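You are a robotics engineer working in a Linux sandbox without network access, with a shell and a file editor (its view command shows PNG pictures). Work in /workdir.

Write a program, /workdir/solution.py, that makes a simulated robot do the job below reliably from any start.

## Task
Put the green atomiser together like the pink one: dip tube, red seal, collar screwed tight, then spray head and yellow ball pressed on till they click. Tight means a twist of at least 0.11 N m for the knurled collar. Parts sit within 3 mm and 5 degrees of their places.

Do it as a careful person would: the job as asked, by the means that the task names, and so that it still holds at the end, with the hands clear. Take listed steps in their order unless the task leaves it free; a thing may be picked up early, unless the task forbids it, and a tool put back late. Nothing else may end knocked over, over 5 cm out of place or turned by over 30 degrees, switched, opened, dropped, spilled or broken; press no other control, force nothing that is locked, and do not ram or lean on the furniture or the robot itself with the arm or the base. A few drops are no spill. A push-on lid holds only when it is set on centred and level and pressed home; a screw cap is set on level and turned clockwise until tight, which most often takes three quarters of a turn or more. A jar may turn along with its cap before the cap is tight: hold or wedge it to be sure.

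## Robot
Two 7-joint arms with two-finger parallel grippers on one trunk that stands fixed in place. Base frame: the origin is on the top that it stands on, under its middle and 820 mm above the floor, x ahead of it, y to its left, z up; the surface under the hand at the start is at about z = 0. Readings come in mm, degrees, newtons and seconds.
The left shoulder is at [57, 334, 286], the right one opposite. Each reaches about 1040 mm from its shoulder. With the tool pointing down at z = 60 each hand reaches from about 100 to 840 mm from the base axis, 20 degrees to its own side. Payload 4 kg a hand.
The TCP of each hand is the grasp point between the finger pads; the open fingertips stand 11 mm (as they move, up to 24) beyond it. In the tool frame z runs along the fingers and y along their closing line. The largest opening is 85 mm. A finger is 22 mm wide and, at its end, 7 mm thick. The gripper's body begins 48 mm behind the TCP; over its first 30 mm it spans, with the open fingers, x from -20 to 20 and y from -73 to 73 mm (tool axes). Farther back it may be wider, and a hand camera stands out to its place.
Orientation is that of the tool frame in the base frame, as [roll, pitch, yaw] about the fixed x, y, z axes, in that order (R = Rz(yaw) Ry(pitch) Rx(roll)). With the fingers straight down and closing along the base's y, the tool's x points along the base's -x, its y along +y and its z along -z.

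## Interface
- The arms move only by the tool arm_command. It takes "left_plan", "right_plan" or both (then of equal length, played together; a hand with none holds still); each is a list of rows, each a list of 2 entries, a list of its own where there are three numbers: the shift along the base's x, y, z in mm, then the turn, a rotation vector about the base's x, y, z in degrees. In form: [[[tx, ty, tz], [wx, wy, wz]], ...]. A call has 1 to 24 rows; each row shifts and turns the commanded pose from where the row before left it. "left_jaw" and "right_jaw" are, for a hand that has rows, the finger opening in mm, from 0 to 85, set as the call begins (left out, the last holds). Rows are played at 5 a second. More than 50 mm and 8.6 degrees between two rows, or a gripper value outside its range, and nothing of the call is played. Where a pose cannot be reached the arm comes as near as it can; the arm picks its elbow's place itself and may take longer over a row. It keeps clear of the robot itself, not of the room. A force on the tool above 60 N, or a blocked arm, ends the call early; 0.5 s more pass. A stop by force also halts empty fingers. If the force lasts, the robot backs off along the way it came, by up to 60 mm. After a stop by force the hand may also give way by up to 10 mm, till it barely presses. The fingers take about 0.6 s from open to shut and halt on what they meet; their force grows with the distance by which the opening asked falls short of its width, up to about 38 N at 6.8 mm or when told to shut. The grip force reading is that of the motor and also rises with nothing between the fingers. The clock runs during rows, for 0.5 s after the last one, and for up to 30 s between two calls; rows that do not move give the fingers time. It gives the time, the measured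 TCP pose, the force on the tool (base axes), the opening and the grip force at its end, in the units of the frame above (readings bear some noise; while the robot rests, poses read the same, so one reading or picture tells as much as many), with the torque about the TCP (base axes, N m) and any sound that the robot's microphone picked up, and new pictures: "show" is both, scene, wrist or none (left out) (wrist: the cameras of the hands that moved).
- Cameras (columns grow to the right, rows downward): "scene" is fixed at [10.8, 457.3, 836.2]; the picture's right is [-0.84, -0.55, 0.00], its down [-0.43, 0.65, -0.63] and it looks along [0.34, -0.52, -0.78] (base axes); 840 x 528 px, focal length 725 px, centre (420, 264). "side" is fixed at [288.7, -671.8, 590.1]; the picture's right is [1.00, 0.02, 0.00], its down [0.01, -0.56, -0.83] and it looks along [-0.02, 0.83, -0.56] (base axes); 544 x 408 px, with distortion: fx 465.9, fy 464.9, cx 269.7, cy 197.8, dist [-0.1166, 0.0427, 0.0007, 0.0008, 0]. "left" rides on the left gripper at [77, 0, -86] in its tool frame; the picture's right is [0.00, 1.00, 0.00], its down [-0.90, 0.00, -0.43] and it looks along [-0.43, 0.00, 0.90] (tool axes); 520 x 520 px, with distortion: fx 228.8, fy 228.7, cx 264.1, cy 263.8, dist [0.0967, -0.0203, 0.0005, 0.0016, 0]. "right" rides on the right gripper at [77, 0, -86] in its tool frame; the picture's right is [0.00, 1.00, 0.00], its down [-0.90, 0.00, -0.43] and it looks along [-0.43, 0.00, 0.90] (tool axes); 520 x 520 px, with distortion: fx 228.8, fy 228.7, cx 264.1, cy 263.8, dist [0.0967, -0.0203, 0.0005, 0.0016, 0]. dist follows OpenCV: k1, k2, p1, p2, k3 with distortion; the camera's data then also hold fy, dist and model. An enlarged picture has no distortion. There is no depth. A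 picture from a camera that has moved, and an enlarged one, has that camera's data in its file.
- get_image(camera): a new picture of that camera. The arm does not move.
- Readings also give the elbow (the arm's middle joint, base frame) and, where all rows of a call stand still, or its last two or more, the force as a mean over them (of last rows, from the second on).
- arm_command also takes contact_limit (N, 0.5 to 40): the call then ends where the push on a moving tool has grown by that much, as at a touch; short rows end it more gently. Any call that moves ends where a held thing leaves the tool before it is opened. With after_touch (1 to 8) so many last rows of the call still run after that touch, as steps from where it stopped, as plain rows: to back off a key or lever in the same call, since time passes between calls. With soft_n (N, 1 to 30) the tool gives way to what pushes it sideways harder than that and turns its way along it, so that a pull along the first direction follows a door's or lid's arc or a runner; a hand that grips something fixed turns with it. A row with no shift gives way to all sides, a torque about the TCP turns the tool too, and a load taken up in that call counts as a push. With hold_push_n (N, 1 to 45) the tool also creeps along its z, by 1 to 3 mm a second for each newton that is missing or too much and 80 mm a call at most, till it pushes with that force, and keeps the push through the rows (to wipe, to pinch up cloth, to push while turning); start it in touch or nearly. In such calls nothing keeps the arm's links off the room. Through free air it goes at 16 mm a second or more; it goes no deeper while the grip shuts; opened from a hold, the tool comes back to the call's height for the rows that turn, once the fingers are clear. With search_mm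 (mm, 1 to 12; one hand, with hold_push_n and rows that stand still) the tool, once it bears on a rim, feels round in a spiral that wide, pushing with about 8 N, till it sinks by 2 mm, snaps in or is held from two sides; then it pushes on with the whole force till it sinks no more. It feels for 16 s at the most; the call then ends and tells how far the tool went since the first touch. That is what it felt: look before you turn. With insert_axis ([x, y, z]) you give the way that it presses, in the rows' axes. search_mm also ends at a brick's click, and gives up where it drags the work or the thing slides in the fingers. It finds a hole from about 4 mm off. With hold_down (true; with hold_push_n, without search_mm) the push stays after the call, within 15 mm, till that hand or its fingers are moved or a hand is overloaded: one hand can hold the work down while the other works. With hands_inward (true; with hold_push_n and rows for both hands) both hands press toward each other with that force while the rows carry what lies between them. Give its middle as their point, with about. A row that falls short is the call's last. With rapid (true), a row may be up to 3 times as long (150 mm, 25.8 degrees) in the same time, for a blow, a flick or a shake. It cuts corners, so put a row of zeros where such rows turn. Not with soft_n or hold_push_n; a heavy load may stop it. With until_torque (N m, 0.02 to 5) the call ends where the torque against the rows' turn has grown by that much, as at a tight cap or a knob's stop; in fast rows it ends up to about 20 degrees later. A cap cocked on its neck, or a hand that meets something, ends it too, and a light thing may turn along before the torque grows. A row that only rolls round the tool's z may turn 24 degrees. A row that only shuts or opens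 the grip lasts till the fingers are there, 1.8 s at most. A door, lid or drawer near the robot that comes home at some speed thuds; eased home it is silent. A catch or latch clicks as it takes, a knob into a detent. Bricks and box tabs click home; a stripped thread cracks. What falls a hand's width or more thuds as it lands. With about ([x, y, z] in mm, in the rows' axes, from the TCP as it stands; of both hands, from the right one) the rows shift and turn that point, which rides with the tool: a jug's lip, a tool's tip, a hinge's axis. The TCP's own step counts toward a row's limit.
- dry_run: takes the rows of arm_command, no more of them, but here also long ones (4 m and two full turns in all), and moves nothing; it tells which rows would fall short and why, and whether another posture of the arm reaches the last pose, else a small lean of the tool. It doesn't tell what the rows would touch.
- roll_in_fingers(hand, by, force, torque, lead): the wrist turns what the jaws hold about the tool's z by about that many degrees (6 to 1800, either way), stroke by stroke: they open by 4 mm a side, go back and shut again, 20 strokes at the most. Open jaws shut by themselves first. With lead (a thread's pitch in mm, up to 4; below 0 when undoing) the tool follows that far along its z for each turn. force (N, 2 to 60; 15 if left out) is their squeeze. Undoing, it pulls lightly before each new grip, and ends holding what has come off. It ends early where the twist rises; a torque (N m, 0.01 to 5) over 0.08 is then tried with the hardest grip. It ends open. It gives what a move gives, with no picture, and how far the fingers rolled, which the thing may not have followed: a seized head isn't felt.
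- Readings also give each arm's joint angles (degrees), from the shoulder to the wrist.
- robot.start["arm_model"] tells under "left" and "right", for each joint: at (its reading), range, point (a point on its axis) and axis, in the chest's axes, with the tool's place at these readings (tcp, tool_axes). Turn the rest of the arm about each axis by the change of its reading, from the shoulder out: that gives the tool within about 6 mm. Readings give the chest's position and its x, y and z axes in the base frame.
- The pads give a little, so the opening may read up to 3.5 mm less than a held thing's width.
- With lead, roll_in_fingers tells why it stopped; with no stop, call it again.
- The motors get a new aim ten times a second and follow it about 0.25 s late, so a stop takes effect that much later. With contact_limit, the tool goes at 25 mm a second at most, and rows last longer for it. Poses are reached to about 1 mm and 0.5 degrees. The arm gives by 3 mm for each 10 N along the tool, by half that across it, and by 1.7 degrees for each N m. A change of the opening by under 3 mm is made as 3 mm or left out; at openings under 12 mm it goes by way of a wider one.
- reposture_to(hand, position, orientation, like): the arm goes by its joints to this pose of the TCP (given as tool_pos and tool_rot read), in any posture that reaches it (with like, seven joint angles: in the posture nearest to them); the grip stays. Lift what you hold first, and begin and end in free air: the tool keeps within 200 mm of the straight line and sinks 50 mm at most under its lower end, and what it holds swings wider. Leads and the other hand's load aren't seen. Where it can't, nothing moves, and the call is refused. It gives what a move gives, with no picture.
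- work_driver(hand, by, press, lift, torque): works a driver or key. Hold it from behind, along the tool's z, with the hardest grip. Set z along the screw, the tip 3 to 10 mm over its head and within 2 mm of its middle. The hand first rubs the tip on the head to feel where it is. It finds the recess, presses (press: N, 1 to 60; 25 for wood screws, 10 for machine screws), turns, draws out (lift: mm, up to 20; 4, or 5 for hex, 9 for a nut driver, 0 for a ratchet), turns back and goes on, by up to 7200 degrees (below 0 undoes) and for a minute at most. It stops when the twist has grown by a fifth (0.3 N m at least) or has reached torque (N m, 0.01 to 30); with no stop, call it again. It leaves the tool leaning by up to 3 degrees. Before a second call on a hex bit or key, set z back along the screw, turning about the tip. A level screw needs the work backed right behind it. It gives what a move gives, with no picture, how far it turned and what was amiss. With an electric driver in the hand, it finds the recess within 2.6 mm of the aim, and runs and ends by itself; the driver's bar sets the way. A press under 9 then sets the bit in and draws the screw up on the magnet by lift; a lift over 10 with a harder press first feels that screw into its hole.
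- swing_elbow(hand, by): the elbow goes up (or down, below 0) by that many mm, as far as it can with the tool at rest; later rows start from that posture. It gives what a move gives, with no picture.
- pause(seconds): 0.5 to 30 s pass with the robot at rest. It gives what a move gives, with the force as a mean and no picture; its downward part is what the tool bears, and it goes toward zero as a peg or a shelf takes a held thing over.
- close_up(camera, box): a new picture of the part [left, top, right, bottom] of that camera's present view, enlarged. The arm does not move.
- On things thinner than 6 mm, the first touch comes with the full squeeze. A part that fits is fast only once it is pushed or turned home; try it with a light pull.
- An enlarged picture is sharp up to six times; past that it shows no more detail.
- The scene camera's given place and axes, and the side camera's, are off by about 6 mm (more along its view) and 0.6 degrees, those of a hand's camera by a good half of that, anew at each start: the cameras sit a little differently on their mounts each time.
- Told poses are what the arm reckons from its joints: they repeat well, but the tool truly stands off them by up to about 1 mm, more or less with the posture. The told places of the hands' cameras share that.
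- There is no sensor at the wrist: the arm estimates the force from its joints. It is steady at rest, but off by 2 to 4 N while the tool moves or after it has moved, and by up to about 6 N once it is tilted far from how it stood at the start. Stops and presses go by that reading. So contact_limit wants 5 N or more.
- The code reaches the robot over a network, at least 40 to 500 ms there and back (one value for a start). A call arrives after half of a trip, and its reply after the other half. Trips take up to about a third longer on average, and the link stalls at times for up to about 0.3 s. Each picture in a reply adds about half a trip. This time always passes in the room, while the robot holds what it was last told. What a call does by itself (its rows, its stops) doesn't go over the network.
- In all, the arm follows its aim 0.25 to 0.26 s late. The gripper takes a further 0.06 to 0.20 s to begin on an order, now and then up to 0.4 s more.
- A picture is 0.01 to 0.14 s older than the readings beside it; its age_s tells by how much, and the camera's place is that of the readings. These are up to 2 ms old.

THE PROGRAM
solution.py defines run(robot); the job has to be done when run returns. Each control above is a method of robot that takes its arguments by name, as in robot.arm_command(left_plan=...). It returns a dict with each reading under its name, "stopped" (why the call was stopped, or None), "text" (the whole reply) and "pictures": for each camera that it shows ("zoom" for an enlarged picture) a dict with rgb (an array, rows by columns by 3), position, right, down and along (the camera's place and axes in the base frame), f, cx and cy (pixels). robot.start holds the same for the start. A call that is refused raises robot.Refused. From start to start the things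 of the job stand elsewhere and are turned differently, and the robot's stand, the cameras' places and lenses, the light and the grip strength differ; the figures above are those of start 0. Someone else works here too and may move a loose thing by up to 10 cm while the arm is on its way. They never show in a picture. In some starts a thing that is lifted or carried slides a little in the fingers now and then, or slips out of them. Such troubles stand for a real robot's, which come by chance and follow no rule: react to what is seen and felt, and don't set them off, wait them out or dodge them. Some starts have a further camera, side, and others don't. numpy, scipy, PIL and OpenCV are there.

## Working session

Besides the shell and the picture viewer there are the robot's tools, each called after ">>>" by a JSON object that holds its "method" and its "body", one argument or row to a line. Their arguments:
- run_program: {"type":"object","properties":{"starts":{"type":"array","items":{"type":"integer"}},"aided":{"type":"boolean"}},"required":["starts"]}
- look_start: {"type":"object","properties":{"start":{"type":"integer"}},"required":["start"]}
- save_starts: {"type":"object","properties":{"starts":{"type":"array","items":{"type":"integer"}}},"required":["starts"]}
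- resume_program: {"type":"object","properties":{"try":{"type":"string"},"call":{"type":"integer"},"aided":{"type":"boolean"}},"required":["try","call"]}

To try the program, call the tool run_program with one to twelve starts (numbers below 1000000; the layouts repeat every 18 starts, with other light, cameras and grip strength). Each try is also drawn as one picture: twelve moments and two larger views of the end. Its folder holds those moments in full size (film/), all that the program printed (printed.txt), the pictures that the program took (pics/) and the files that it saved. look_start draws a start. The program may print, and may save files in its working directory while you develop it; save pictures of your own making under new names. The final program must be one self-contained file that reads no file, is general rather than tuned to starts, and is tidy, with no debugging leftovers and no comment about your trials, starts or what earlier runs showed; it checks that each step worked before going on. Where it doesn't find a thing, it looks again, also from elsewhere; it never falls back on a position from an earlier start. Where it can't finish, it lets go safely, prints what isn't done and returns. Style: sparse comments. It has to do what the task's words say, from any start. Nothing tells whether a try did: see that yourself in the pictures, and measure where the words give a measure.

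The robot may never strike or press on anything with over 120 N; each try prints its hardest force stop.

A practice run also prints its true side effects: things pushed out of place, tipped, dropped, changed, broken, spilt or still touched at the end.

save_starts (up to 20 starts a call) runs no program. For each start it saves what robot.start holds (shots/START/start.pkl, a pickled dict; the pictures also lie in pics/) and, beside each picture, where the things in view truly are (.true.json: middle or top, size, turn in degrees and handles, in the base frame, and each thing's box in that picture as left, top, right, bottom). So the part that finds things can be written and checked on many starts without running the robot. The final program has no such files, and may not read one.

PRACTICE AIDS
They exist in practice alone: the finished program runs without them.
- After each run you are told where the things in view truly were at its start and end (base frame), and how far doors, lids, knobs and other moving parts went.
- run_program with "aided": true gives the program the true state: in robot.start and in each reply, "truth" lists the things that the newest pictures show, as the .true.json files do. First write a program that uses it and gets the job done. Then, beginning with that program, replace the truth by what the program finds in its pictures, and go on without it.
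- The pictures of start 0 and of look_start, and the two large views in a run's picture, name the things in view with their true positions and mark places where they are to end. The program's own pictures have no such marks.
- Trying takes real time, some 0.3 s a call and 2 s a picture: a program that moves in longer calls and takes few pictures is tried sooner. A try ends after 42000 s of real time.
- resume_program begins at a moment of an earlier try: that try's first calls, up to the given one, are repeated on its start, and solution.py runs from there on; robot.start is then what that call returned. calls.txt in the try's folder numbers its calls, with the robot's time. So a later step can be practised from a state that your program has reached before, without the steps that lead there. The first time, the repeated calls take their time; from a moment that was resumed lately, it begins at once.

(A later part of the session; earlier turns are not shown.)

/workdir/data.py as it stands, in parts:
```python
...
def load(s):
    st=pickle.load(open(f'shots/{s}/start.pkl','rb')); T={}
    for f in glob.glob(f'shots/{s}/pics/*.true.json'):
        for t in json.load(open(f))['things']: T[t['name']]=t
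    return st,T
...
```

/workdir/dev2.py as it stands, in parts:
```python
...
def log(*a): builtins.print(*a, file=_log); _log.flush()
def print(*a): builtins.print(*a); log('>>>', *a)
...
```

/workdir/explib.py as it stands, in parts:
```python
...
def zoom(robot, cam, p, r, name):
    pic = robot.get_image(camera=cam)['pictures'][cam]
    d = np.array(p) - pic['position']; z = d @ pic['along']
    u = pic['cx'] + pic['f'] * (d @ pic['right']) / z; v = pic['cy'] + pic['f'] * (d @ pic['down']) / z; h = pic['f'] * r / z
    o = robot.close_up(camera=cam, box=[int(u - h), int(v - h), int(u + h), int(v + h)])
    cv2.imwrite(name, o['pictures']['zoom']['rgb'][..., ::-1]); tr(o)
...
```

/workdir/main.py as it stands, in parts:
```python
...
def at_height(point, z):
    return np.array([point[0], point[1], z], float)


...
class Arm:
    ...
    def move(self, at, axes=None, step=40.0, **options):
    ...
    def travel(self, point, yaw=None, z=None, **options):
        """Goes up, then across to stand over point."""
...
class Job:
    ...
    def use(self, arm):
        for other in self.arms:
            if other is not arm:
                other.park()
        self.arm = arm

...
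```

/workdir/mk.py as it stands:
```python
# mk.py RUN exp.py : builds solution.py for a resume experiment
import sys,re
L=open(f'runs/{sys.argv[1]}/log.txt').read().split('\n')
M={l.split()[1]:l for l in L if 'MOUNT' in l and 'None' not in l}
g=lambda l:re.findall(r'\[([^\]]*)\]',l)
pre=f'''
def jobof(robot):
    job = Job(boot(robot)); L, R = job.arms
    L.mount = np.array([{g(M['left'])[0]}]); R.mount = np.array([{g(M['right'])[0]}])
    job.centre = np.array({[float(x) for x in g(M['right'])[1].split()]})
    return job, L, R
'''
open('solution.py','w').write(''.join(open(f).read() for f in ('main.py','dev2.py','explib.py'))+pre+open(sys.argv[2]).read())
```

>>> {"method": "run_program", "body": {
  "starts": [0,1,3,4,6,7],
  "aided": true
}}

```text
start 0: the program ran to its end; ended at 174 s after 129 calls; force stops 0; side effects: none; picture: runs/025_start0/film.png
truly, at the start (base frame, mm): dip tube middle [385.0, 125.0, 56.0], turned -98.0 degrees; neck seal middle [370.0, 203.0, 26.0], turned -98.0 degrees; knurled collar middle [282.0, 189.0, 21.0], turned -98.0 degrees; spray head middle [279.0, -168.0, 26.0], turned -98.0 degrees; squeeze ball middle [226.0, -235.0, 36.0], turned -98.0 degrees; roller heater lid middle [574.0, 302.0, 102.0], turned to -0.0 degrees (shut 0.0, open 95.0); nail lamp button middle [530.0, -186.0, 109.0], slid to -0.0 (shut 0.0, open 3.0); toothbrush charger plug middle [632.0, -275.0, 260.0], turned -98.0 degrees; nail lamp plug middle [658.0, -77.0, 260.0], turned -98.0 degrees; roller heater plug middle [714.0, 349.0, 260.0], turned -98.0 degrees; wax warmer plug middle [684.0, 121.0, 260.0], turned -98.0 degrees; ring box middle [562.0, -287.0, 497.0], turned -96.0 degrees; roller heater switch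 middle [495.0, 237.0, 28.0], turned to -0.0 degrees (shut 0.0, open 50.0); hair dryer switch middle [410.0, 372.0, 48.0], turned to -0.0 degrees (shut 0.0, open 50.0); finished pink atomiser middle [330.0, -246.0, 92.0], turned -98.0 degrees; nail lamp middle [517.0, -129.0, 53.0], turned -98.0 degrees
truly, at the end (base frame, mm): dip tube middle [320.0, 97.0, 19.0], turned -119.0 degrees; neck seal middle [325.0, 27.0, 14.0], turned -112.0 degrees; knurled collar middle [294.0, 35.0, 21.0], turned -107.0 degrees; spray head middle [312.0, -162.0, 19.0], turned 85.0 degrees; squeeze ball middle [145.0, -98.0, 14.0], turned 100.0 degrees; green atomiser bottle middle [301.0, -85.0, 49.0], turned -98.0 degrees; atomiser work board middle [305.0, -15.0, 35.0], turned -98.0 degrees; finished pink atomiser middle [330.0, -246.0, 92.0], turned -98.0 degrees; hot roller middle [425.0, 428.0, 30.0], turned 82.0 degrees; hair dryer switch middle [410.0, 372.0, 48.0], turned to -0.0 degrees (shut 0.0, open 50.0); hair dryer middle [388.0, 342.0, 36.0], turned -98.0 degrees; cleaner start button middle [510.0, 507.0, 25.0], slid to -0.0 (shut 0.0, open 3.0); ultrasonic cleaner lid middle [588.0, 547.0, 99.0], turned to -0.0 degrees (shut 0.0, open 100.0); ultrasonic cleaner middle [583.0, 548.0, 48.0], turned -98.0 degrees; curling wand switch middle [229.0, -404.0, 44.0], turned to -0.0 degrees (shut 0.0, open 50.0); roller heater lid middle [574.0, 302.0, 102.0], turned to -0.0 degrees (shut 0.0, open 95.0)
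truly, parts that move: roller heater lid turns from 0 (shut) to 95 (open) degrees: -0 at the start, -0 to -0 on the way, -0 at the end; nail lamp button slides from 0 (shut) to 3 (open) mm: -0 at the start, -0 to -0 on the way, -0 at the end; roller heater switch turns from 0 (shut) to 50 (open) degrees: -0 at the start, -0 to -0 on the way, -0 at the end; hair dryer switch turns from 0 (shut) to 50 (open) degrees: -0 at the start, -0 to -0 on the way, -0 at the end; ring box lid turns from 0 (shut) to 115 (open) degrees: -0 at the start, -0 to -0 on the way, -0 at the end; cleaner start button slides from 0 (shut) to 3 (open) mm: -0 at the start, -0 to -0 on the way, -0 at the end; ultrasonic cleaner lid turns from 0 (shut) to 100 (open) degrees: -0 at the start, -0 to -0 on the way, -0 at the end; lavender oil bottle pump slides from 0 (shut) to 14 (open) mm: -0 at the start, -0 to -0 on the way, -0 at the end

start 1: the program ran to its end; ended at 194 s after 126 calls; force stops 0; side effects: none; picture: runs/025_start1/film.png
truly, at the start (base frame, mm): dip tube middle [349.0, 221.0, 56.0], turned -84.0 degrees; neck seal middle [316.0, 293.0, 26.0], turned -84.0 degrees; knurled collar middle [234.0, 259.0, 21.0], turned -84.0 degrees; spray head middle [317.0, -89.0, 26.0], turned -84.0 degrees; squeeze ball middle [282.0, -167.0, 36.0], turned -84.0 degrees; roller heater lid middle [490.0, 438.0, 102.0], turned to -0.0 degrees (shut 0.0, open 95.0); wax warmer plug middle [641.0, 289.0, 260.0], turned -84.0 degrees; roller heater plug middle [615.0, 518.0, 260.0], turned -84.0 degrees; roller heater switch middle [429.0, 356.0, 28.0], turned to -0.0 degrees (shut 0.0, open 50.0); wax heat dial middle [419.0, 204.0, 40.0], turned to 0.0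 degrees (shut 0.0, open 140.0); hair dryer switch middle [314.0, 467.0, 48.0], turned to -0.0 degrees (shut 0.0, open 50.0); roller heater middle [491.0, 438.0, 35.0], turned -84.0 degrees; wax warmer cord middle [626.0, 298.0, 83.0]; make-up lamp switch middle [673.0, 1.0, 375.0], turned to 50.0 degrees (shut 0.0, open 50.0); wax warmer middle [506.0, 214.0, 38.0], turned -84.0 degrees; hair dryer middle [301.0, 432.0, 36.0], turned -84.0 degrees
truly, at the end (base frame, mm): dip tube middle [391.0, 123.0, 30.0], turned -98.0 degrees; neck seal middle [325.0, 245.0, 14.0], turned -69.0 degrees; knurled collar middle [291.0, 110.0, 21.0], turned -102.0 degrees; spray head middle [351.0, -89.0, 19.0], turned 69.0 degrees; squeeze ball middle [149.0, -136.0, 15.0], turned 52.0 degrees; hair dryer switch middle [314.0, 467.0, 48.0], turned to -0.0 degrees (shut 0.0, open 50.0); hot roller middle [315.0, 524.0, 30.0], turned 96.0 degrees; ultrasonic cleaner lid middle [445.0, 680.0, 99.0], turned to -0.0 degrees (shut 0.0, open 100.0); roller heater lid middle [490.0, 438.0, 102.0], turned to -0.0 degrees (shut 0.0, open 95.0); cleaner start button middle [379.0, 622.0, 25.0], slid to -0.0 (shut 0.0, open 3.0); hair dryer middle [301.0, 432.0, 36.0], turned -84.0 degrees; green atomiser bottle middle [319.0, -4.0, 49.0], turned -84.0 degrees; finished pink atomiser middle [386.0, -152.0, 92.0], turned -84.0 degrees; roller heater plug middle [615.0, 518.0, 260.0], turned -84.0 degrees; hair dryer cord middle [522.0, 589.0, 56.0]; ultrasonic cleaner middle [440.0, 679.0, 48.0], turned -84.0 degrees
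truly, parts that move: roller heater lid turns from 0 (shut) to 95 (open) degrees: -0 at the start, -0 to -0 on the way, -0 at the end; roller heater switch turns from 0 (shut) to 50 (open) degrees: -0 at the start, -0 to -0 on the way, -0 at the end; wax heat dial turns from 0 (shut) to 140 (open) degrees: 0 at the start, 0 to 0 on the way, 0 at the end; hair dryer switch turns from 0 (shut) to 50 (open) degrees: -0 at the start, -0 to -0 on the way, -0 at the end; make-up lamp switch turns from 0 (shut) to 50 (open) degrees: 50 at the start, 50 to 50 on the way, 50 at the end; nail lamp button slides from 0 (shut) to 3 (open) mm: -0 at the start, -0 to -0 on the way, -0 at the end; ultrasonic cleaner lid turns from 0 (shut) to 100 (open) degrees: -0 at the start, -0 to -0 on the way, -0 at the end; cleaner start button slides from 0 (shut) to 3 (open) mm: -0 at the start, -0 to -0 on the way, -0 at the end

start 3: the program ran to its end; ended at 181 s after 125 calls; force stops 0; side effects: none; picture: runs/025_start3/film.png
truly, at the start (base frame, mm): dip tube middle [351.0, 189.0, 56.0], turned -84.0 degrees; neck seal middle [318.0, 261.0, 26.0], turned -84.0 degrees; knurled collar middle [236.0, 227.0, 21.0], turned -84.0 degrees; spray head middle [320.0, -121.0, 26.0], turned -84.0 degrees; squeeze ball middle [284.0, -199.0, 36.0], turned -84.0 degrees; wax warmer plug middle [643.0, 258.0, 260.0], turned -84.0 degrees; roller heater lid middle [492.0, 407.0, 102.0], turned to -0.0 degrees (shut 0.0, open 95.0); wax warmer cord middle [628.0, 267.0, 83.0]; roller heater plug middle [617.0, 486.0, 260.0], turned -84.0 degrees; wax heat dial middle [421.0, 172.0, 40.0], turned to 0.0 degrees (shut 0.0, open 140.0); wax warmer middle [508.0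, 182.0, 38.0], turned -84.0 degrees; roller heater switch middle [431.0, 324.0, 28.0], turned to -0.0 degrees (shut 0.0, open 50.0); nail lamp plug middle [665.0, 59.0, 260.0], turned -84.0 degrees; finished pink atomiser middle [388.0, -184.0, 92.0], turned -84.0 degrees; roller heater middle [492.0, 407.0, 35.0], turned -84.0 degrees; ring box middle [623.0, -168.0, 497.0], turned -82.0 degrees
truly, at the end (base frame, mm): dip tube middle [300.0, 110.0, 25.0], turned -88.0 degrees; neck seal middle [310.0, 145.0, 14.0], turned -63.0 degrees; knurled collar middle [235.0, 228.0, 21.0], turned -88.0 degrees; spray head middle [353.0, -106.0, 19.0], turned 99.0 degrees; squeeze ball middle [203.0, -149.0, 14.0], turned -48.0 degrees; ultrasonic cleaner lid middle [446.0, 648.0, 99.0], turned to -0.0 degrees (shut 0.0, open 100.0); green atomiser bottle middle [321.0, -35.0, 49.0], turned -84.0 degrees; finished pink atomiser middle [388.0, -184.0, 92.0], turned -84.0 degrees; hot roller middle [316.0, 493.0, 30.0], turned 96.0 degrees; hair dryer switch middle [316.0, 435.0, 48.0], turned to -0.0 degrees (shut 0.0, open 50.0); cleaner start button middle [380.0, 590.0, 25.0], slid to -0.0 (shut 0.0, open 3.0); roller heater lid middle [492.0, 407.0, 102.0], turned to -0.0 degrees (shut 0.0, open 95.0); hair dryer middle [302.0, 400.0, 36.0], turned -84.0 degrees; hair dryer plug middle [608.0, 566.0, 260.0], turned -84.0 degrees; ultrasonic cleaner middle [441.0, 648.0, 48.0], turned -84.0 degrees; hair dryer cord middle [523.0, 557.0, 56.0]
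truly, parts that move: roller heater lid turns from 0 (shut) to 95 (open) degrees: -0 at the start, -0 to -0 on the way, -0 at the end; wax heat dial turns from 0 (shut) to 140 (open) degrees: 0 at the start, 0 to 0 on the way, 0 at the end; roller heater switch turns from 0 (shut) to 50 (open) degrees: -0 at the start, -0 to -0 on the way, -0 at the end; hair dryer switch turns from 0 (shut) to 50 (open) degrees: -0 at the start, -0 to -0 on the way, -0 at the end; nail lamp button slides from 0 (shut) to 3 (open) mm: -0 at the start, -0 to -0 on the way, -0 at the end; ring box lid turns from 0 (shut) to 115 (open) degrees: -0 at the start, -0 to -0 on the way, -0 at the end; ultrasonic cleaner lid turns from 0 (shut) to 100 (open) degrees: -0 at the start, -0 to -0 on the way, -0 at the end; cleaner start button slides from 0 (shut) to 3 (open) mm: -0 at the start, -0 to -0 on the way, -0 at the end

start 4: the program ran to its end; ended at 163 s after 123 calls; force stops 0; side effects: none; picture: runs/025_start4/film.png
truly, at the start (base frame, mm): dip tube middle [325.0, 194.0, 56.0], turned -83.0 degrees; neck seal middle [291.0, 266.0, 26.0], turned -83.0 degrees; knurled collar middle [209.0, 230.0, 21.0], turned -83.0 degrees; spray head middle [297.0, -116.0, 26.0], turned -83.0 degrees; squeeze ball middle [263.0, -195.0, 36.0], turned -83.0 degrees; toothbrush charger plug middle [666.0, -130.0, 260.0], turned -83.0 degrees; nail lamp button middle [545.0, -70.0, 109.0], slid to -0.0 (shut 0.0, open 3.0); nail lamp plug middle [641.0, 68.0, 260.0], turned -83.0 degrees; nail lamp middle [518.0, -18.0, 53.0], turned -83.0 degrees; finished pink atomiser middle [367.0, -178.0, 92.0], turned -83.0 degrees; toothbrush charger cord middle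 [649.0, -119.0, 85.0]; battery charger plug middle [685.0, -284.0, 260.0], turned -83.0 degrees; wax warmer plug middle [616.0, 266.0, 260.0], turned -83.0 degrees; green atomiser bottle middle [298.0, -31.0, 49.0], turned -83.0 degrees; curling wand cord middle [561.0, -241.0, 49.0]; nail lamp cord middle [626.0, 74.0, 81.0]
truly, at the end (base frame, mm): dip tube middle [266.0, 106.0, 19.0], turned -83.0 degrees; neck seal middle [295.0, 64.0, 14.0], turned -72.0 degrees; knurled collar middle [225.0, 168.0, 21.0], turned -116.0 degrees; spray head middle [318.0, -117.0, 19.0], turned 83.0 degrees; squeeze ball middle [162.0, -178.0, 14.0], turned 21.0 degrees; ultrasonic cleaner lid middle [414.0, 654.0, 99.0], turned to -0.0 degrees (shut 0.0, open 100.0); roller heater lid middle [463.0, 413.0, 102.0], turned to -0.0 degrees (shut 0.0, open 95.0); hair dryer switch middle [287.0, 440.0, 48.0], turned to -0.0 degrees (shut 0.0, open 50.0); hot roller middle [287.0, 497.0, 30.0], turned 97.0 degrees; cleaner start button middle [349.0, 596.0, 25.0], slid to -0.0 (shut 0.0, open 3.0); finished pink atomiser middle [367.0, -178.0, 92.0], turned -83.0 degrees; green atomiser bottle middle [298.0, -31.0, 49.0], turned -83.0 degrees; hair dryer cord middle [493.0, 565.0, 56.0]; ultrasonic cleaner middle [410.0, 654.0, 48.0], turned -83.0 degrees; hair dryer middle [274.0, 405.0, 36.0], turned -83.0 degrees; curling wand switch middle [309.0, -357.0, 44.0], turned to -0.0 degrees (shut 0.0, open 50.0)
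truly, parts that move: nail lamp button slides from 0 (shut) to 3 (open) mm: -0 at the start, -0 to -0 on the way, -0 at the end; ultrasonic cleaner lid turns from 0 (shut) to 100 (open) degrees: -0 at the start, -0 to -0 on the way, -0 at the end; hair dryer switch turns from 0 (shut) to 50 (open) degrees: -0 at the start, -0 to -0 on the way, -0 at the end; roller heater lid turns from 0 (shut) to 95 (open) degrees: -0 at the start, -0 to -0 on the way, -0 at the end; cleaner start button slides from 0 (shut) to 3 (open) mm: -0 at the start, -0 to -0 on the way, -0 at the end; lavender oil bottle pump slides from 0 (shut) to 14 (open) mm: -0 at the start, -0 to -0 on the way, -0 at the end; wax heat dial turns from 0 (shut) to 140 (open) degrees: 0 at the start, 0 to 0 on the way, 0 at the end; curling wand switch turns from 0 (shut) to 50 (open) degrees: -0 at the start, -0 to -0 on the way, -0 at the end

start 6: the program ran to its end; ended at 174 s after 126 calls; force stops 0; side effects: none; picture: runs/025_start6/film.png
truly, at the start (base frame, mm): dip tube middle [336.0, 196.0, 56.0], turned -87.0 degrees; neck seal middle [307.0, 270.0, 26.0], turned -87.0 degrees; knurled collar middle [223.0, 240.0, 21.0], turned -87.0 degrees; spray head middle [286.0, -112.0, 26.0], turned -87.0 degrees; squeeze ball middle [246.0, -188.0, 36.0], turned -87.0 degrees; wax warmer plug middle [631.0, 247.0, 260.0], turned -87.0 degrees; roller heater plug middle [618.0, 477.0, 260.0], turned -87.0 degrees; roller heater lid middle [489.0, 405.0, 102.0], turned to -0.0 degrees (shut 0.0, open 95.0); nail lamp button middle [536.0, -84.0, 109.0], slid to -0.0 (shut 0.0, open 3.0); nail lamp plug middle [642.0, 47.0, 260.0], turned -87.0 degrees; green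 atomiser bottle middle [293.0, -27.0, 49.0], turned -87.0 degrees; hair dryer plug middle [614.0, 557.0, 260.0], turned -87.0 degrees; finished pink atomiser middle [351.0, -179.0, 92.0], turned -87.0 degrees; ring box middle [586.0, -177.0, 497.0], turned -85.0 degrees; toothbrush charger plug middle [653.0, -152.0, 260.0], turned -87.0 degrees; nail lamp middle [513.0, -30.0, 53.0], turned -87.0 degrees
truly, at the end (base frame, mm): dip tube middle [331.0, 131.0, 19.0], turned -29.0 degrees; neck seal middle [300.0, 191.0, 14.0], turned -80.0 degrees; knurled collar middle [261.0, 61.0, 21.0], turned -97.0 degrees; spray head middle [341.0, -92.0, 19.0], turned -169.0 degrees; squeeze ball middle [178.0, -85.0, 21.0], turned -64.0 degrees; green atomiser bottle middle [293.0, -27.0, 49.0], turned -87.0 degrees; ultrasonic cleaner lid middle [457.0, 648.0, 99.0], turned to -0.0 degrees (shut 0.0, open 100.0); hair dryer switch middle [315.0, 443.0, 48.0], turned to -0.0 degrees (shut 0.0, open 50.0); hot roller middle [319.0, 501.0, 30.0], turned 93.0 degrees; finished pink atomiser middle [351.0, -179.0, 92.0], turned -87.0 degrees; cleaner start button middle [388.0, 594.0, 25.0], slid to -0.0 (shut 0.0, open 3.0); atomiser work board middle [284.0, 43.0, 35.0], turned -87.0 degrees; roller heater lid middle [489.0, 405.0, 102.0], turned to -0.0 degrees (shut 0.0, open 95.0); hair dryer middle [299.0, 409.0, 36.0], turned -87.0 degrees; hair dryer plug middle [614.0, 557.0, 260.0], turned -87.0 degrees; ultrasonic cleaner middle [453.0, 648.0, 48.0], turned -87.0 degrees
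truly, parts that move: roller heater lid turns from 0 (shut) to 95 (open) degrees: -0 at the start, -0 to -0 on the way, -0 at the end; nail lamp button slides from 0 (shut) to 3 (open) mm: -0 at the start, -0 to -0 on the way, -0 at the end; hair dryer switch turns from 0 (shut) to 50 (open) degrees: -0 at the start, -0 to -0 on the way, -0 at the end; ring box lid turns from 0 (shut) to 115 (open) degrees: -0 at the start, -0 to -0 on the way, -0 at the end; ultrasonic cleaner lid turns from 0 (shut) to 100 (open) degrees: -0 at the start, -0 to -0 on the way, -0 at the end; cleaner start button slides from 0 (shut) to 3 (open) mm: -0 at the start, -0 to -0 on the way, -0 at the end; lavender oil bottle pump slides from 0 (shut) to 14 (open) mm: -0 at the start, -0 to -0 on the way, -0 at the end; oil diffuser lid turns from 0 (shut) to 100 (open) degrees: -0 at the start, -0 to -0 on the way, -0 at the end

start 7: the program ran to its end; ended at 187 s after 126 calls; force stops 0; side effects: none; picture: runs/025_start7/film.png
truly, at the start (base frame, mm): dip tube middle [390.0, 101.0, 56.0], turned -102.0 degrees; neck seal middle [381.0, 180.0, 26.0], turned -102.0 degrees; knurled collar middle [293.0, 173.0, 21.0], turned -102.0 degrees; spray head middle [262.0, -183.0, 26.0], turned -102.0 degrees; squeeze ball middle [203.0, -246.0, 36.0], turned -102.0 degrees; wax heat dial middle [451.0, 63.0, 40.0], turned to 0.0 degrees (shut 0.0, open 140.0); roller heater lid middle [593.0, 262.0, 102.0], turned to -0.0 degrees (shut 0.0, open 95.0); make-up lamp switch middle [628.0, -211.0, 375.0], turned to 50.0 degrees (shut 0.0, open 50.0); ring box middle [534.0, -324.0, 497.0], turned -101.0 degrees; roller heater switch middle [509.0, 203.0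, 28.0], turned to -0.0 degrees (shut 0.0, open 50.0); wax warmer middle [537.0, 44.0, 38.0], turned -102.0 degrees; nail lamp plug middle [647.0, -123.0, 260.0], turned -102.0 degrees; nail lamp button middle [510.0, -221.0, 109.0], slid to -0.0 (shut 0.0, open 3.0); hair dryer switch middle [435.0, 345.0, 48.0], turned to -0.0 degrees (shut 0.0, open 50.0); hair dryer middle [411.0, 316.0, 36.0], turned -102.0 degrees; toothbrush charger plug middle [605.0, -318.0, 260.0], turned -102.0 degrees
truly, at the end (base frame, mm): dip tube middle [390.0, 101.0, 56.0], turned -102.0 degrees; neck seal middle [346.0, 98.0, 14.0], turned -111.0 degrees; knurled collar middle [293.0, -43.0, 21.0], turned -106.0 degrees; spray head middle [298.0, -163.0, 25.0], turned -92.0 degrees; squeeze ball middle [206.0, -229.0, 27.0], turned -81.0 degrees; finished pink atomiser middle [307.0, -265.0, 92.0], turned -102.0 degrees; green atomiser bottle middle [290.0, -103.0, 49.0], turned -102.0 degrees; curling wand switch middle [193.0, -414.0, 44.0], turned to -0.0 degrees (shut 0.0, open 50.0); atomiser work board middle [300.0, -33.0, 35.0], turned -102.0 degrees; hot roller middle [454.0, 399.0, 30.0], turned 78.0 degrees; rechargeable cell middle [296.0, -437.0, 8.0], turned -82.0 degrees; hair dryer switch middle [435.0, 345.0, 48.0], turned to -0.0 degrees (shut 0.0, open 50.0); curling wand middle [177.0, -513.0, 18.0], turned -102.0 degrees; hair dryer middle [411.0, 316.0, 36.0], turned -102.0 degrees; nail lamp button middle [510.0, -221.0, 109.0], slid to -0.0 (shut 0.0, open 3.0); cleaner start button middle [545.0, 472.0, 25.0], slid to -0.0 (shut 0.0, open 3.0)
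truly, parts that move: wax heat dial turns from 0 (shut) to 140 (open) degrees: 0 at the start, 0 to 0 on the way, 0 at the end; roller heater lid turns from 0 (shut) to 95 (open) degrees: -0 at the start, -0 to -0 on the way, -0 at the end; make-up lamp switch turns from 0 (shut) to 50 (open) degrees: 50 at the start, 50 to 50 on the way, 50 at the end; roller heater switch turns from 0 (shut) to 50 (open) degrees: -0 at the start, -0 to -0 on the way, -0 at the end; nail lamp button slides from 0 (shut) to 3 (open) mm: -0 at the start, -0 to -0 on the way, -0 at the end; hair dryer switch turns from 0 (shut) to 50 (open) degrees: -0 at the start, -0 to -0 on the way, -0 at the end; cleaner start button slides from 0 (shut) to 3 (open) mm: -0 at the start, -0 to -0 on the way, -0 at the end; ultrasonic cleaner lid turns from 0 (shut) to 100 (open) degrees: -0 at the start, -0 to -0 on the way, -0 at the end
```

```bash
cd /workdir && for s in 0 1 3 4 6 7; do echo "-- $s"; grep -E "DROP|LANDED|RETRY|LOST|thud|>>>" runs/025_start$s/log.txt | sed -E "s/  J \[.*//; s/'name': '[a-z ]*', //; s/'//g; s/, /,/g; s/\.0//g; s/  +/ /g" | cut -c1-150; done; python3 - <<'EOF'
import json,cv2,numpy as np
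rows=[]
for s in (0,1,3,4,6,7):
    d=f'/workdir/runs/025_start{s}'; r=json.load(open(d+'/rec.json'))
    row=[]
    for n in ('dip tube','seal','collar','spray head','ball'):
        row.append(cv2.resize(cv2.imread(f"{d}/fit{r['parts'][n]['view']:03d}.jpg"),(300,300),interpolation=cv2.INTER_AREA) if n in r['parts'] else np.zeros((300,300,3),np.uint8))
    rows.append(np.hstack(row))
cv2.imwrite('/workdir/v/a.png',np.vstack(rows))
EOF
```

```text
-- 0
DROP dip tube 0.24801914977554423 [357.9 70.6 215. ]
#53 73s r {jaw: 60} [357.6,70.3,214.5] y-0 F [1,2,0] gap 60 [heard: thud] 
DROP seal 0.6213415415139607 [325.3 26.1 214.1]
#67 90s r {jaw: 60} [325.4,26.1,214] y-0 F [-1,2,-1] gap 60.4 [heard: thud] 
DROP collar 0.5703139999961382 [293.8 35.4 214.8]
#81 106s r {jaw: 60} [294.1,35.4,214.5] y-0 F [-1,1,-2] gap 60.8 [heard: thud] 
DROP spray head 0.30299710098918753 [ 291.4 -138.6 216.4]
#98 134s l {jaw: 60} [291.7,-138.5,216.8] y-0 F [-1,-1,-1] gap 60.4 [heard: thud] 
DROP ball 0.5672473133875305 [ 267.5 -143.8 216.6]
#112 152s l {jaw: 60} [267.4,-144.3,216.8] y-0 F [0,0,1] gap 60.4 [heard: thud] 
LANDED dip tube {centre: [320,97,19],size: [19,19,84],yaw: -119,tilt: 82,foot_top_z: [3,36]}
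LANDED neck seal {centre: [325,27,14],size: [20,20,4],yaw: -112,tilt: 0,foot_top_z: [12,16]}
LANDED knurled collar {centre: [294,35,21],size: [30,30,17],yaw: -107,tilt: 0,foot_top_z: [12,29]}
LANDED spray head {centre: [312,-162,19],size: [18,26,28],yaw: 85,tilt: 90,foot_top_z: [5,33]}
LANDED squeeze ball {centre: [145,-98,14],size: [31,32,48],yaw: 100,tilt: 71,foot_top_z: [-13,41]}
-- 1
DROP dip tube 0.49081221438170197 [331.5 115. 215.3]
#49 81s r {jaw: 60} [331.5,115.6,216.2] y0 F [0,0,0] gap 60.1 [heard: thud] 
DROP seal 0.15281977888363793 [326.2 245.3 215.5]
#63 99s r {jaw: 60} [325.9,245.4,215.3] y0 F [-1,0,0] gap 60.1 [heard: thud] 
DROP collar 0.5736424501401178 [291.3 110.4 216.1]
#77 117s r {jaw: 60} [291.1,110.8,216] y0 F [0,1,-1] gap 60.8 [heard: thud] 
DROP spray head 0.5931334450900838 [320.6 -32. 214.3]
#94 147s l {jaw: 60} [320.5,-32.3,214.1] y0 F [0,0,1] gap 60.5 [heard: thud] 
DROP ball 0.11714218863316367 [ 289.8 -142.6 214.4]
LANDED dip tube {centre: [391,123,30],size: [19,19,84],yaw: -98,tilt: 133,foot_top_z: [-7,67]}
LANDED neck seal {centre: [325,245,14],size: [20,20,4],yaw: -69,tilt: 0,foot_top_z: [12,16]}
LANDED knurled collar {centre: [291,110,21],size: [30,30,17],yaw: -102,tilt: 0,foot_top_z: [12,29]}
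LANDED spray head {centre: [351,-89,19],size: [18,26,28],yaw: 69,tilt: 90,foot_top_z: [5,33]}
LANDED squeeze ball {centre: [149,-136,15],size: [31,32,48],yaw: 52,tilt: 71,foot_top_z: [-14,44]}
-- 3
DROP dip tube 0.3124610734622596 [348.2 115.3 216.2]
#51 79s r {jaw: 60} [348.2,115.4,215.4] y-0 F [-1,2,1] gap 60.1 [heard: thud] 
DROP seal 0.37631873709533814 [309.7 146.2 215.9]
#65 96s r {jaw: 60} [309.7,146.2,215.8] y-0 F [-1,3,0] gap 60.3 [heard: thud] 
#77 110s r [235,227.4,215.6] y10 F [1,0,1] gap 0 stopped in row 4 (right hand): the held thing left the tool; the commanded pose is now the measured o
RETRY the collar slipped out of the fingers
DROP spray head 0.7111557141868096 [325.1 -62.5 214.8]
#93 139s l {jaw: 60} [325.2,-62.6,214.9] y-0 F [0,0,0] gap 60.3 [heard: thud] 
DROP ball 0.3389229076400233 [ 296.9 -145.5 215.1]
#108 157s l {jaw: 60} [297.3,-145.5,214.7] y-0 F [0,0,0] gap 60.3 [heard: thud] 
LANDED dip tube {centre: [300,110,25],size: [19,19,84],yaw: -88,tilt: 103,foot_top_z: [4,45]}
LANDED neck seal {centre: [310,145,14],size: [20,20,4],yaw: -63,tilt: 0,foot_top_z: [12,16]}
LANDED knurled collar {centre: [235,228,21],size: [30,30,17],yaw: -88,tilt: 0,foot_top_z: [12,29]}
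LANDED spray head {centre: [353,-106,19],size: [18,26,28],yaw: 99,tilt: 90,foot_top_z: [5,33]}
LANDED squeeze ball {centre: [203,-149,14],size: [31,32,48],yaw: -48,tilt: 71,foot_top_z: [-13,41]}
-- 4
DROP dip tube 0.380102324971038 [311.3 106.8 215.5]
#50 68s r {jaw: 60} [311.5,107.1,215.3] y0 F [0,0,-2] gap 60 [heard: thud] 
DROP seal 0.6920522532910519 [293.6 64.5 214.9]
#64 84s r {jaw: 60} [293.5,64.1,214.8] y0 F [-2,0,-1] gap 60.8 [heard: thud] 
DROP collar 0.23941104398522248 [226. 168.8 214.8]
#78 100s r {jaw: 60} [225.2,168.9,214.8] y0 F [1,0,-1] gap 60.4 [heard: thud] 
DROP spray head 0.2592603229050515 [297.8 -92.2 217.2]
#93 125s l {jaw: 60} [298,-92,216.7] y0 F [-2,-1,2] gap 60.4 [heard: thud] 
DROP ball 0.2103930920063156 [ 269.9 -162.1 215.9]
#106 141s l {jaw: 60} [270.1,-161.9,216.6] y0 F [-1,0,1] gap 60.4 [heard: thud] 
LANDED dip tube {centre: [266,106,19],size: [19,19,84],yaw: -83,tilt: 82,foot_top_z: [1,38]}
LANDED neck seal {centre: [295,64,14],size: [20,20,4],yaw: -72,tilt: 0,foot_top_z: [12,16]}
LANDED knurled collar {centre: [225,168,21],size: [30,30,17],yaw: -116,tilt: 0,foot_top_z: [12,29]}
LANDED spray head {centre: [318,-117,19],size: [18,26,28],yaw: 83,tilt: 90,foot_top_z: [5,33]}
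LANDED squeeze ball {centre: [162,-178,14],size: [31,32,48],yaw: 21,tilt: 71,foot_top_z: [-13,41]}
-- 6
DROP dip tube 0.1290032210800873 [330.2 170.3 214.2]
#49 73s r {jaw: 60} [329.7,170.2,213.4] y0 F [0,1,1] gap 59.9 [heard: thud] 
DROP seal 0.2878560298143231 [301. 191.4 214. ]
#64 88s r {jaw: 60} [300.7,191.4,213.6] y0 F [0,-1,2] gap 59.7 [heard: thud] 
DROP collar 0.6797666745167197 [263.4 58.8 213.3]
#78 107s r {jaw: 60} [264,59.4,213.9] y0 F [1,1,1] gap 60.5 [heard: thud] 
DROP spray head 0.7785772468174401 [291. -46.5 215. ]
#95 135s l {jaw: 60} [291.6,-47.1,215.6] y-0 F [-2,2,0] gap 60.5 [heard: thud,thud] 
DROP ball 0.5884052316127367 [271.5 -93.4 215.7]
#109 154s l {jaw: 60} [271.7,-92.9,216.2] y-0 F [0,1,1] gap 59.9 [heard: thud] 
LANDED dip tube {centre: [331,131,19],size: [19,19,84],yaw: -29,tilt: 82,foot_top_z: [3,36]}
LANDED neck seal {centre: [300,191,14],size: [20,20,4],yaw: -80,tilt: 0,foot_top_z: [12,16]}
LANDED knurled collar {centre: [261,61,21],size: [30,30,17],yaw: -97,tilt: 0,foot_top_z: [12,29]}
LANDED spray head {centre: [341,-92,19],size: [18,26,28],yaw: -169,tilt: 90,foot_top_z: [5,33]}
LANDED squeeze ball {centre: [178,-85,21],size: [31,32,48],yaw: -64,tilt: 46,foot_top_z: [-11,54]}
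-- 7
RETRY the dip tube slipped out of the fingers
DROP seal 0.3044945887672964 [346.5 96.9 214.4]
#64 91s l {jaw: 60} [346.8,97.3,214.4] y-0 F [0,-1,1] gap 60.3 [heard: thud] 
DROP collar 0.7529476266470378 [294. -42.8 212.6]
#79 117s r {jaw: 60} [294.2,-42.7,213.1] y-0 F [0,1,-1] gap 59.9 [heard: thud] 
DROP spray head 0.3715462844212477 [ 274.5 -161.1 213.4]
#95 145s l {jaw: 60} [274.5,-161.5,214] y0 F [1,-1,0] gap 59.9 [heard: thud] 
DROP ball 0.21966610762942043 [ 226.6 -223.6 213.3]
#109 164s l {jaw: 60} [226.4,-223.8,213.6] y-10 F [1,-2,0] gap 60.3 [heard: thud] 
LANDED dip tube {centre: [390,101,56],size: [19,19,84],yaw: -102,tilt: 0,foot_top_z: [14,98]}
LANDED neck seal {centre: [346,98,14],size: [20,20,4],yaw: -111,tilt: 0,foot_top_z: [12,16]}
LANDED knurled collar {centre: [293,-43,21],size: [30,30,17],yaw: -106,tilt: 0,foot_top_z: [12,29]}
LANDED spray head {centre: [298,-163,25],size: [18,26,28],yaw: -92,tilt: 90,foot_top_z: [11,39]}
LANDED squeeze ball {centre: [206,-229,27],size: [31,32,48],yaw: -81,tilt: 90,foot_top_z: [9,46]}
```

View /workdir/v/a.png

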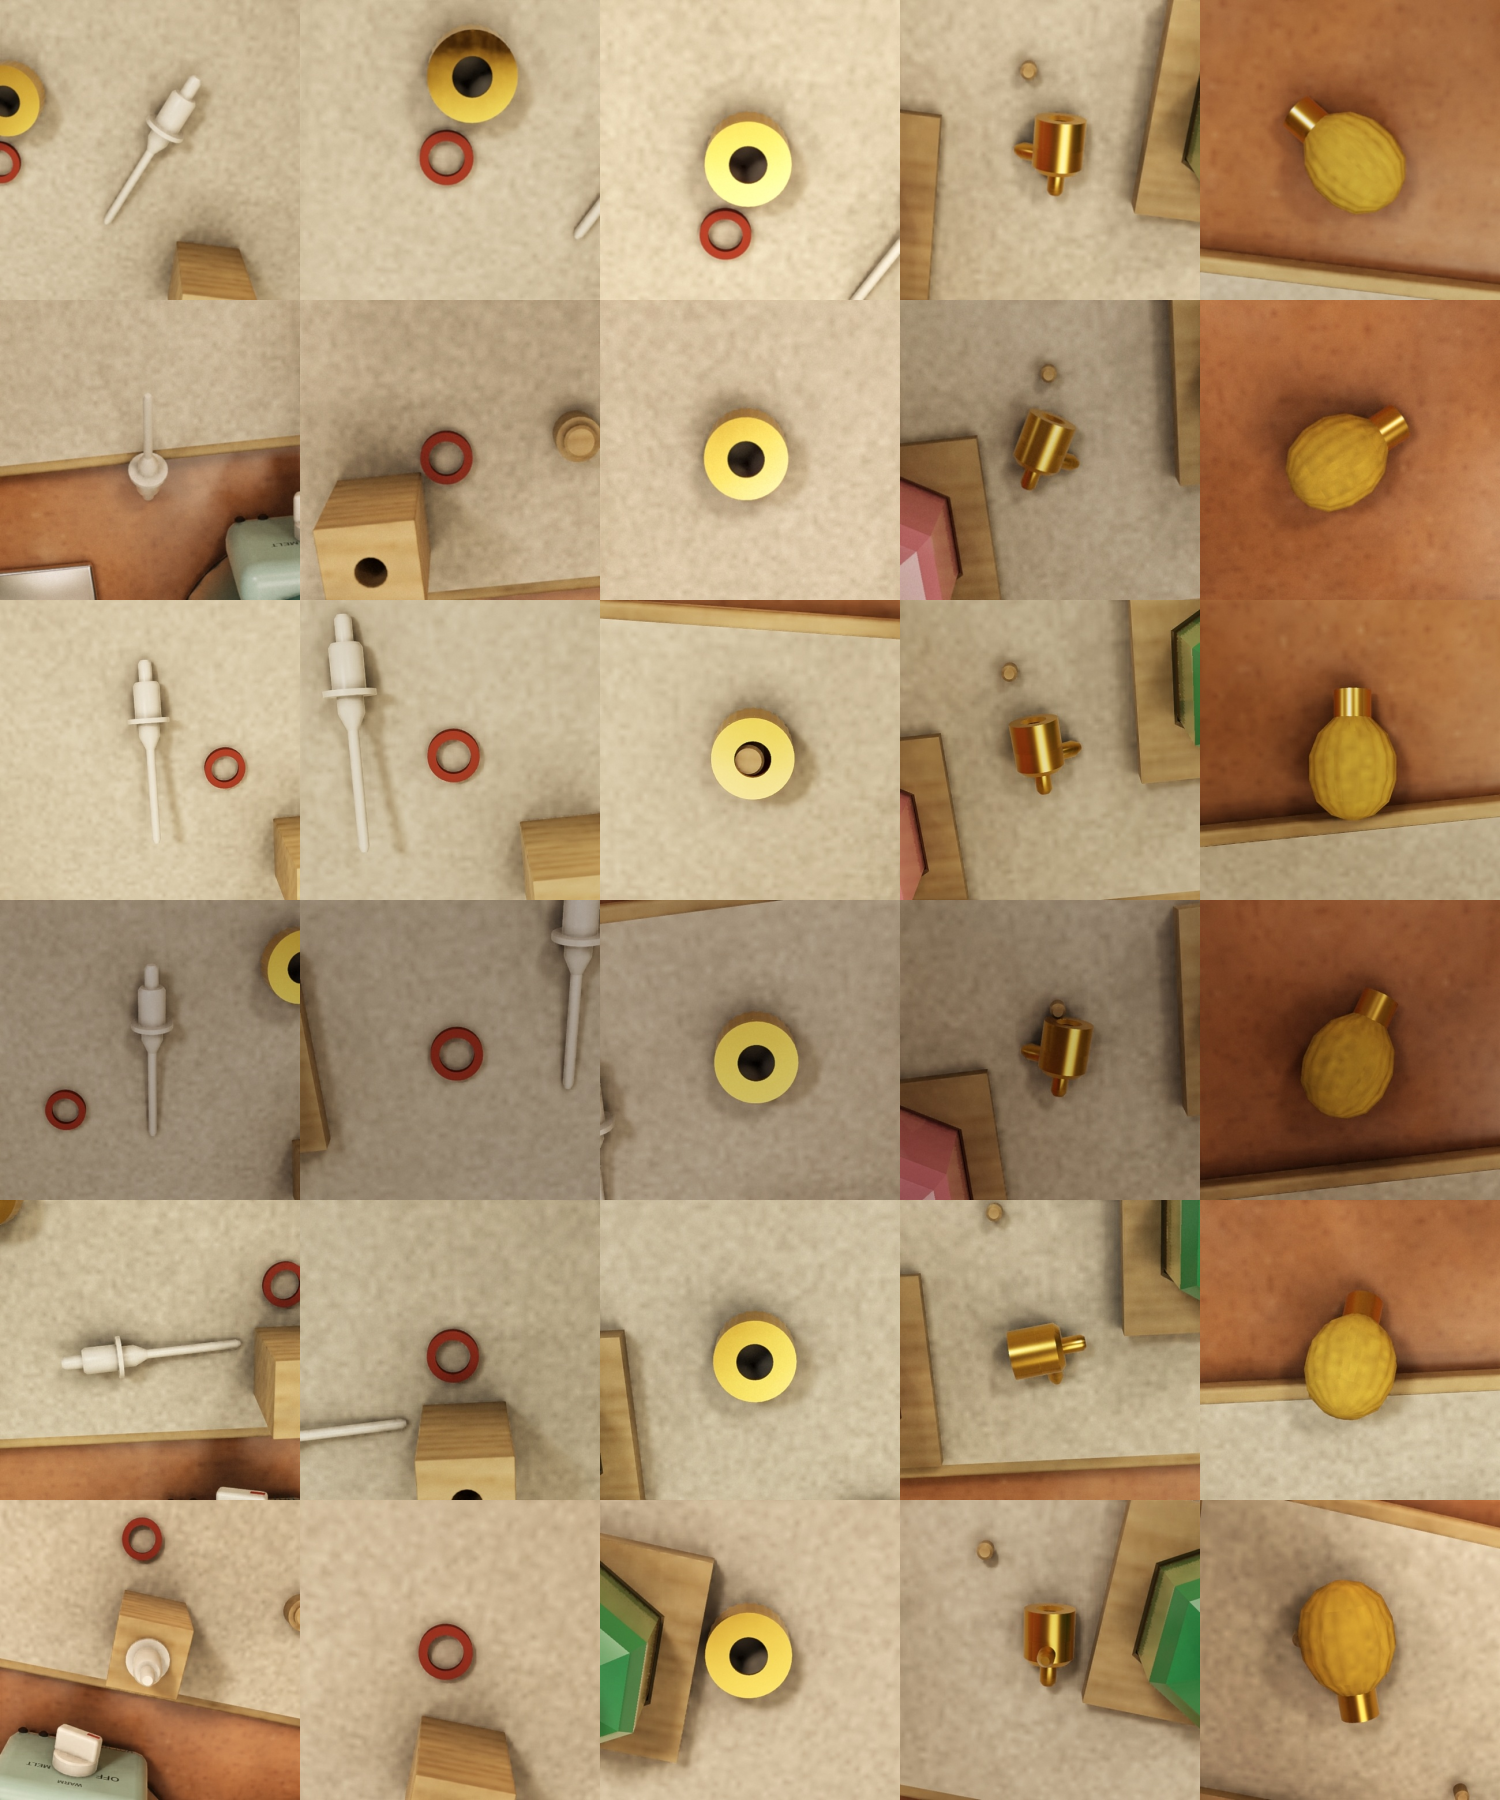

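```bash
cd /workdir && cat > exp32.py <<'EOF'
def run(robot):
    job, L, R = jobof(robot)
    job.use(R); arm = R
    c = job.centre + [-10, 125, 0]
    for i, (yaw, gap) in enumerate(((-90, 32), (0, 32))):
        arm.travel(c, yaw, jaw=gap)
        arm.move(at_height(c, 100))
        p = robot.get_image(camera='scene')['pictures']['scene']
        zoom(robot, 'side', at_height(c, 170), 140, f'h{i}.png')
        pic = robot.get_image(camera='side')['pictures']['side']
        log(arm.at, {k: v for k, v in pic.items() if k != 'rgb'})
EOF
ls runs/025_start0/; grep -n "MOUNT right" -B3 runs/025_start0/log.txt | cut -c1-100; python3 mk.py 025_start0 exp32.py
```

```text
calls.txt
film
film.png
fit001.jpg
fit002.jpg
fit003.jpg
fit004.jpg
fit005.jpg
fit006.jpg
fit007.jpg
fit008.jpg
fit009.jpg
fit010.jpg
fit011.jpg
fit012.jpg
fit013.jpg
fit014.jpg
fit015.jpg
fit016.jpg
fit017.jpg
fit018.jpg
fit019.jpg
fit020.jpg
fit021.jpg
fit022.jpg
fit023.jpg
fit024.jpg
fit025.jpg
fit026.jpg
fit027.jpg
fit028.jpg
fit029.jpg
fit030.jpg
fit031.jpg
log.txt
pics
printed.txt
rec.json
solution.py
view001.pkl
view002.pkl
view003.pkl
view004.pkl
view005.pkl
view006.pkl
view007.pkl
view008.pkl
view009.pkl
view010.pkl
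view011.pkl
view012.pkl
view013.pkl
view014.pkl
view015.pkl
view016.pkl
view017.pkl
view018.pkl
view019.pkl
view020.pkl
view021.pkl
view022.pkl
view023.pkl
view024.pkl
view025.pkl
view026.pkl
view027.pkl
view028.pkl
view029.pkl
view030.pkl
view031.pkl
43-#29 47s r   [297.7, -77.1, 179.7] y-60 F [1, 2, -2] gap 85.1     J [34, 16, -16, 115, 6, 50, 68] 
44-   T p tube [385, 125, 56] y-98 t0; k seal [370, 203, 26] y-98 t0; collar [282, 189, 21] y-98 t0;
45-   fit v12 bottle [301.5  -85.67  86.32] tool [-9.48 -0.98 93.36] lean [-0. -0.] sup 0.89 zs10
46:   MOUNT right [-4.408, 0.6, 6.234, -0.252, 0.465, 0.106] [301.45 -85.87  86.  ]
```

>>> {"method": "resume_program", "body": {
  "try": "025_start0",
  "call": 30,
  "aided": true
}}

```text
start 0: the program ran to its end; ended at 59 s after 17 calls; force stops 0; side effects: none; picture: runs/026_start0/film.png
truly, at the start (base frame, mm): dip tube middle [385.0, 125.0, 56.0], turned -98.0 degrees; neck seal middle [370.0, 203.0, 26.0], turned -98.0 degrees; knurled collar middle [282.0, 189.0, 21.0], turned -98.0 degrees; spray head middle [279.0, -168.0, 26.0], turned -98.0 degrees; squeeze ball middle [226.0, -235.0, 36.0], turned -98.0 degrees; roller heater lid middle [574.0, 302.0, 102.0], turned to -0.0 degrees (shut 0.0, open 95.0); nail lamp button middle [530.0, -186.0, 109.0], slid to -0.0 (shut 0.0, open 3.0); toothbrush charger plug middle [632.0, -275.0, 260.0], turned -98.0 degrees; nail lamp plug middle [658.0, -77.0, 260.0], turned -98.0 degrees; roller heater plug middle [714.0, 349.0, 260.0], turned -98.0 degrees; wax warmer plug middle [684.0, 121.0, 260.0], turned -98.0 degrees; ring box middle [562.0, -287.0, 497.0], turned -96.0 degrees; roller heater switch middle [495.0, 237.0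, 28.0], turned to -0.0 degrees (shut 0.0, open 50.0); hair dryer switch middle [410.0, 372.0, 48.0], turned to -0.0 degrees (shut 0.0, open 50.0); finished pink atomiser middle [330.0, -246.0, 92.0], turned -98.0 degrees; nail lamp middle [517.0, -129.0, 53.0], turned -98.0 degrees
truly, at the end (base frame, mm): dip tube middle [385.0, 125.0, 56.0], turned -98.0 degrees; neck seal middle [370.0, 203.0, 26.0], turned -98.0 degrees; knurled collar middle [282.0, 189.0, 21.0], turned -98.0 degrees; spray head middle [279.0, -168.0, 26.0], turned -98.0 degrees; squeeze ball middle [226.0, -235.0, 36.0], turned -98.0 degrees; atomiser work board middle [305.0, -15.0, 35.0], turned -98.0 degrees; green atomiser bottle middle [301.0, -85.0, 49.0], turned -98.0 degrees; wax heat dial middle [448.0, 92.0, 40.0], turned to 0.0 degrees (shut 0.0, open 140.0); wax warmer middle [535.0, 80.0, 38.0], turned -98.0 degrees; hot roller middle [425.0, 428.0, 30.0], turned 82.0 degrees; hair dryer switch middle [410.0, 372.0, 48.0], turned to -0.0 degrees (shut 0.0, open 50.0); finished pink atomiser middle [330.0, -246.0, 92.0], turned -98.0 degrees; roller heater switch middle [495.0, 237.0, 28.0], turned to -0.0 degrees (shut 0.0, open 50.0); hair dryer middle [388.0, 342.0, 36.0], turned -98.0 degrees; cleaner start button middle [510.0, 507.0, 25.0], slid to -0.0 (shut 0.0, open 3.0); ultrasonic cleaner lid middle [588.0, 547.0, 99.0], turned to -0.0 degrees (shut 0.0, open 100.0)
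truly, parts that move: roller heater lid turns from 0 (shut) to 95 (open) degrees: -0 at the start, -0 to -0 on the way, -0 at the end; nail lamp button slides from 0 (shut) to 3 (open) mm: -0 at the start, -0 to -0 on the way, -0 at the end; roller heater switch turns from 0 (shut) to 50 (open) degrees: -0 at the start, -0 to -0 on the way, -0 at the end; hair dryer switch turns from 0 (shut) to 50 (open) degrees: -0 at the start, -0 to -0 on the way, -0 at the end; ring box lid turns from 0 (shut) to 115 (open) degrees: -0 at the start, -0 to -0 on the way, -0 at the end; cleaner start button slides from 0 (shut) to 3 (open) mm: -0 at the start, -0 to -0 on the way, -0 at the end; ultrasonic cleaner lid turns from 0 (shut) to 100 (open) degrees: -0 at the start, -0 to -0 on the way, -0 at the end; lavender oil bottle pump slides from 0 (shut) to 14 (open) mm: -0 at the start, -0 to -0 on the way, -0 at the end
```

```bash
cd /workdir && d=$(ls -d runs/026*) && python3 -c "
import cv2,numpy as np
a=[cv2.imread('$d/h%d.png'%i) for i in (0,1)]
print(a[0].shape)
cv2.imwrite('v/a.png',np.hstack([cv2.resize(x,(700,700)) for x in a]))"; grep position $d/log.txt | cut -c1-300
```

```text
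(410, 544, 3)
[290.8  38.3 100. ] {'position': array([ 288.7, -671.8,  590.1]), 'right': array([1.  , 0.02, 0.  ]), 'down': array([ 0.01, -0.56, -0.83]), 'along': array([-0.02,  0.83, -0.56]), 'f': 465.9, 'cx': 269.7, 'cy': 197.8, 'fy': 464.9, 'dist': array([-0.12,  0.04,  0.  ,  0.  ,  0.  ]), 'model': 'radial',
[291.   38.3  99.2] {'position': array([ 288.7, -671.8,  590.1]), 'right': array([1.  , 0.02, 0.  ]), 'down': array([ 0.01, -0.56, -0.83]), 'along': array([-0.02,  0.83, -0.56]), 'f': 465.9, 'cx': 269.7, 'cy': 197.8, 'fy': 464.9, 'dist': array([-0.12,  0.04,  0.  ,  0.  ,  0.  ]), 'model': 'radial',
```

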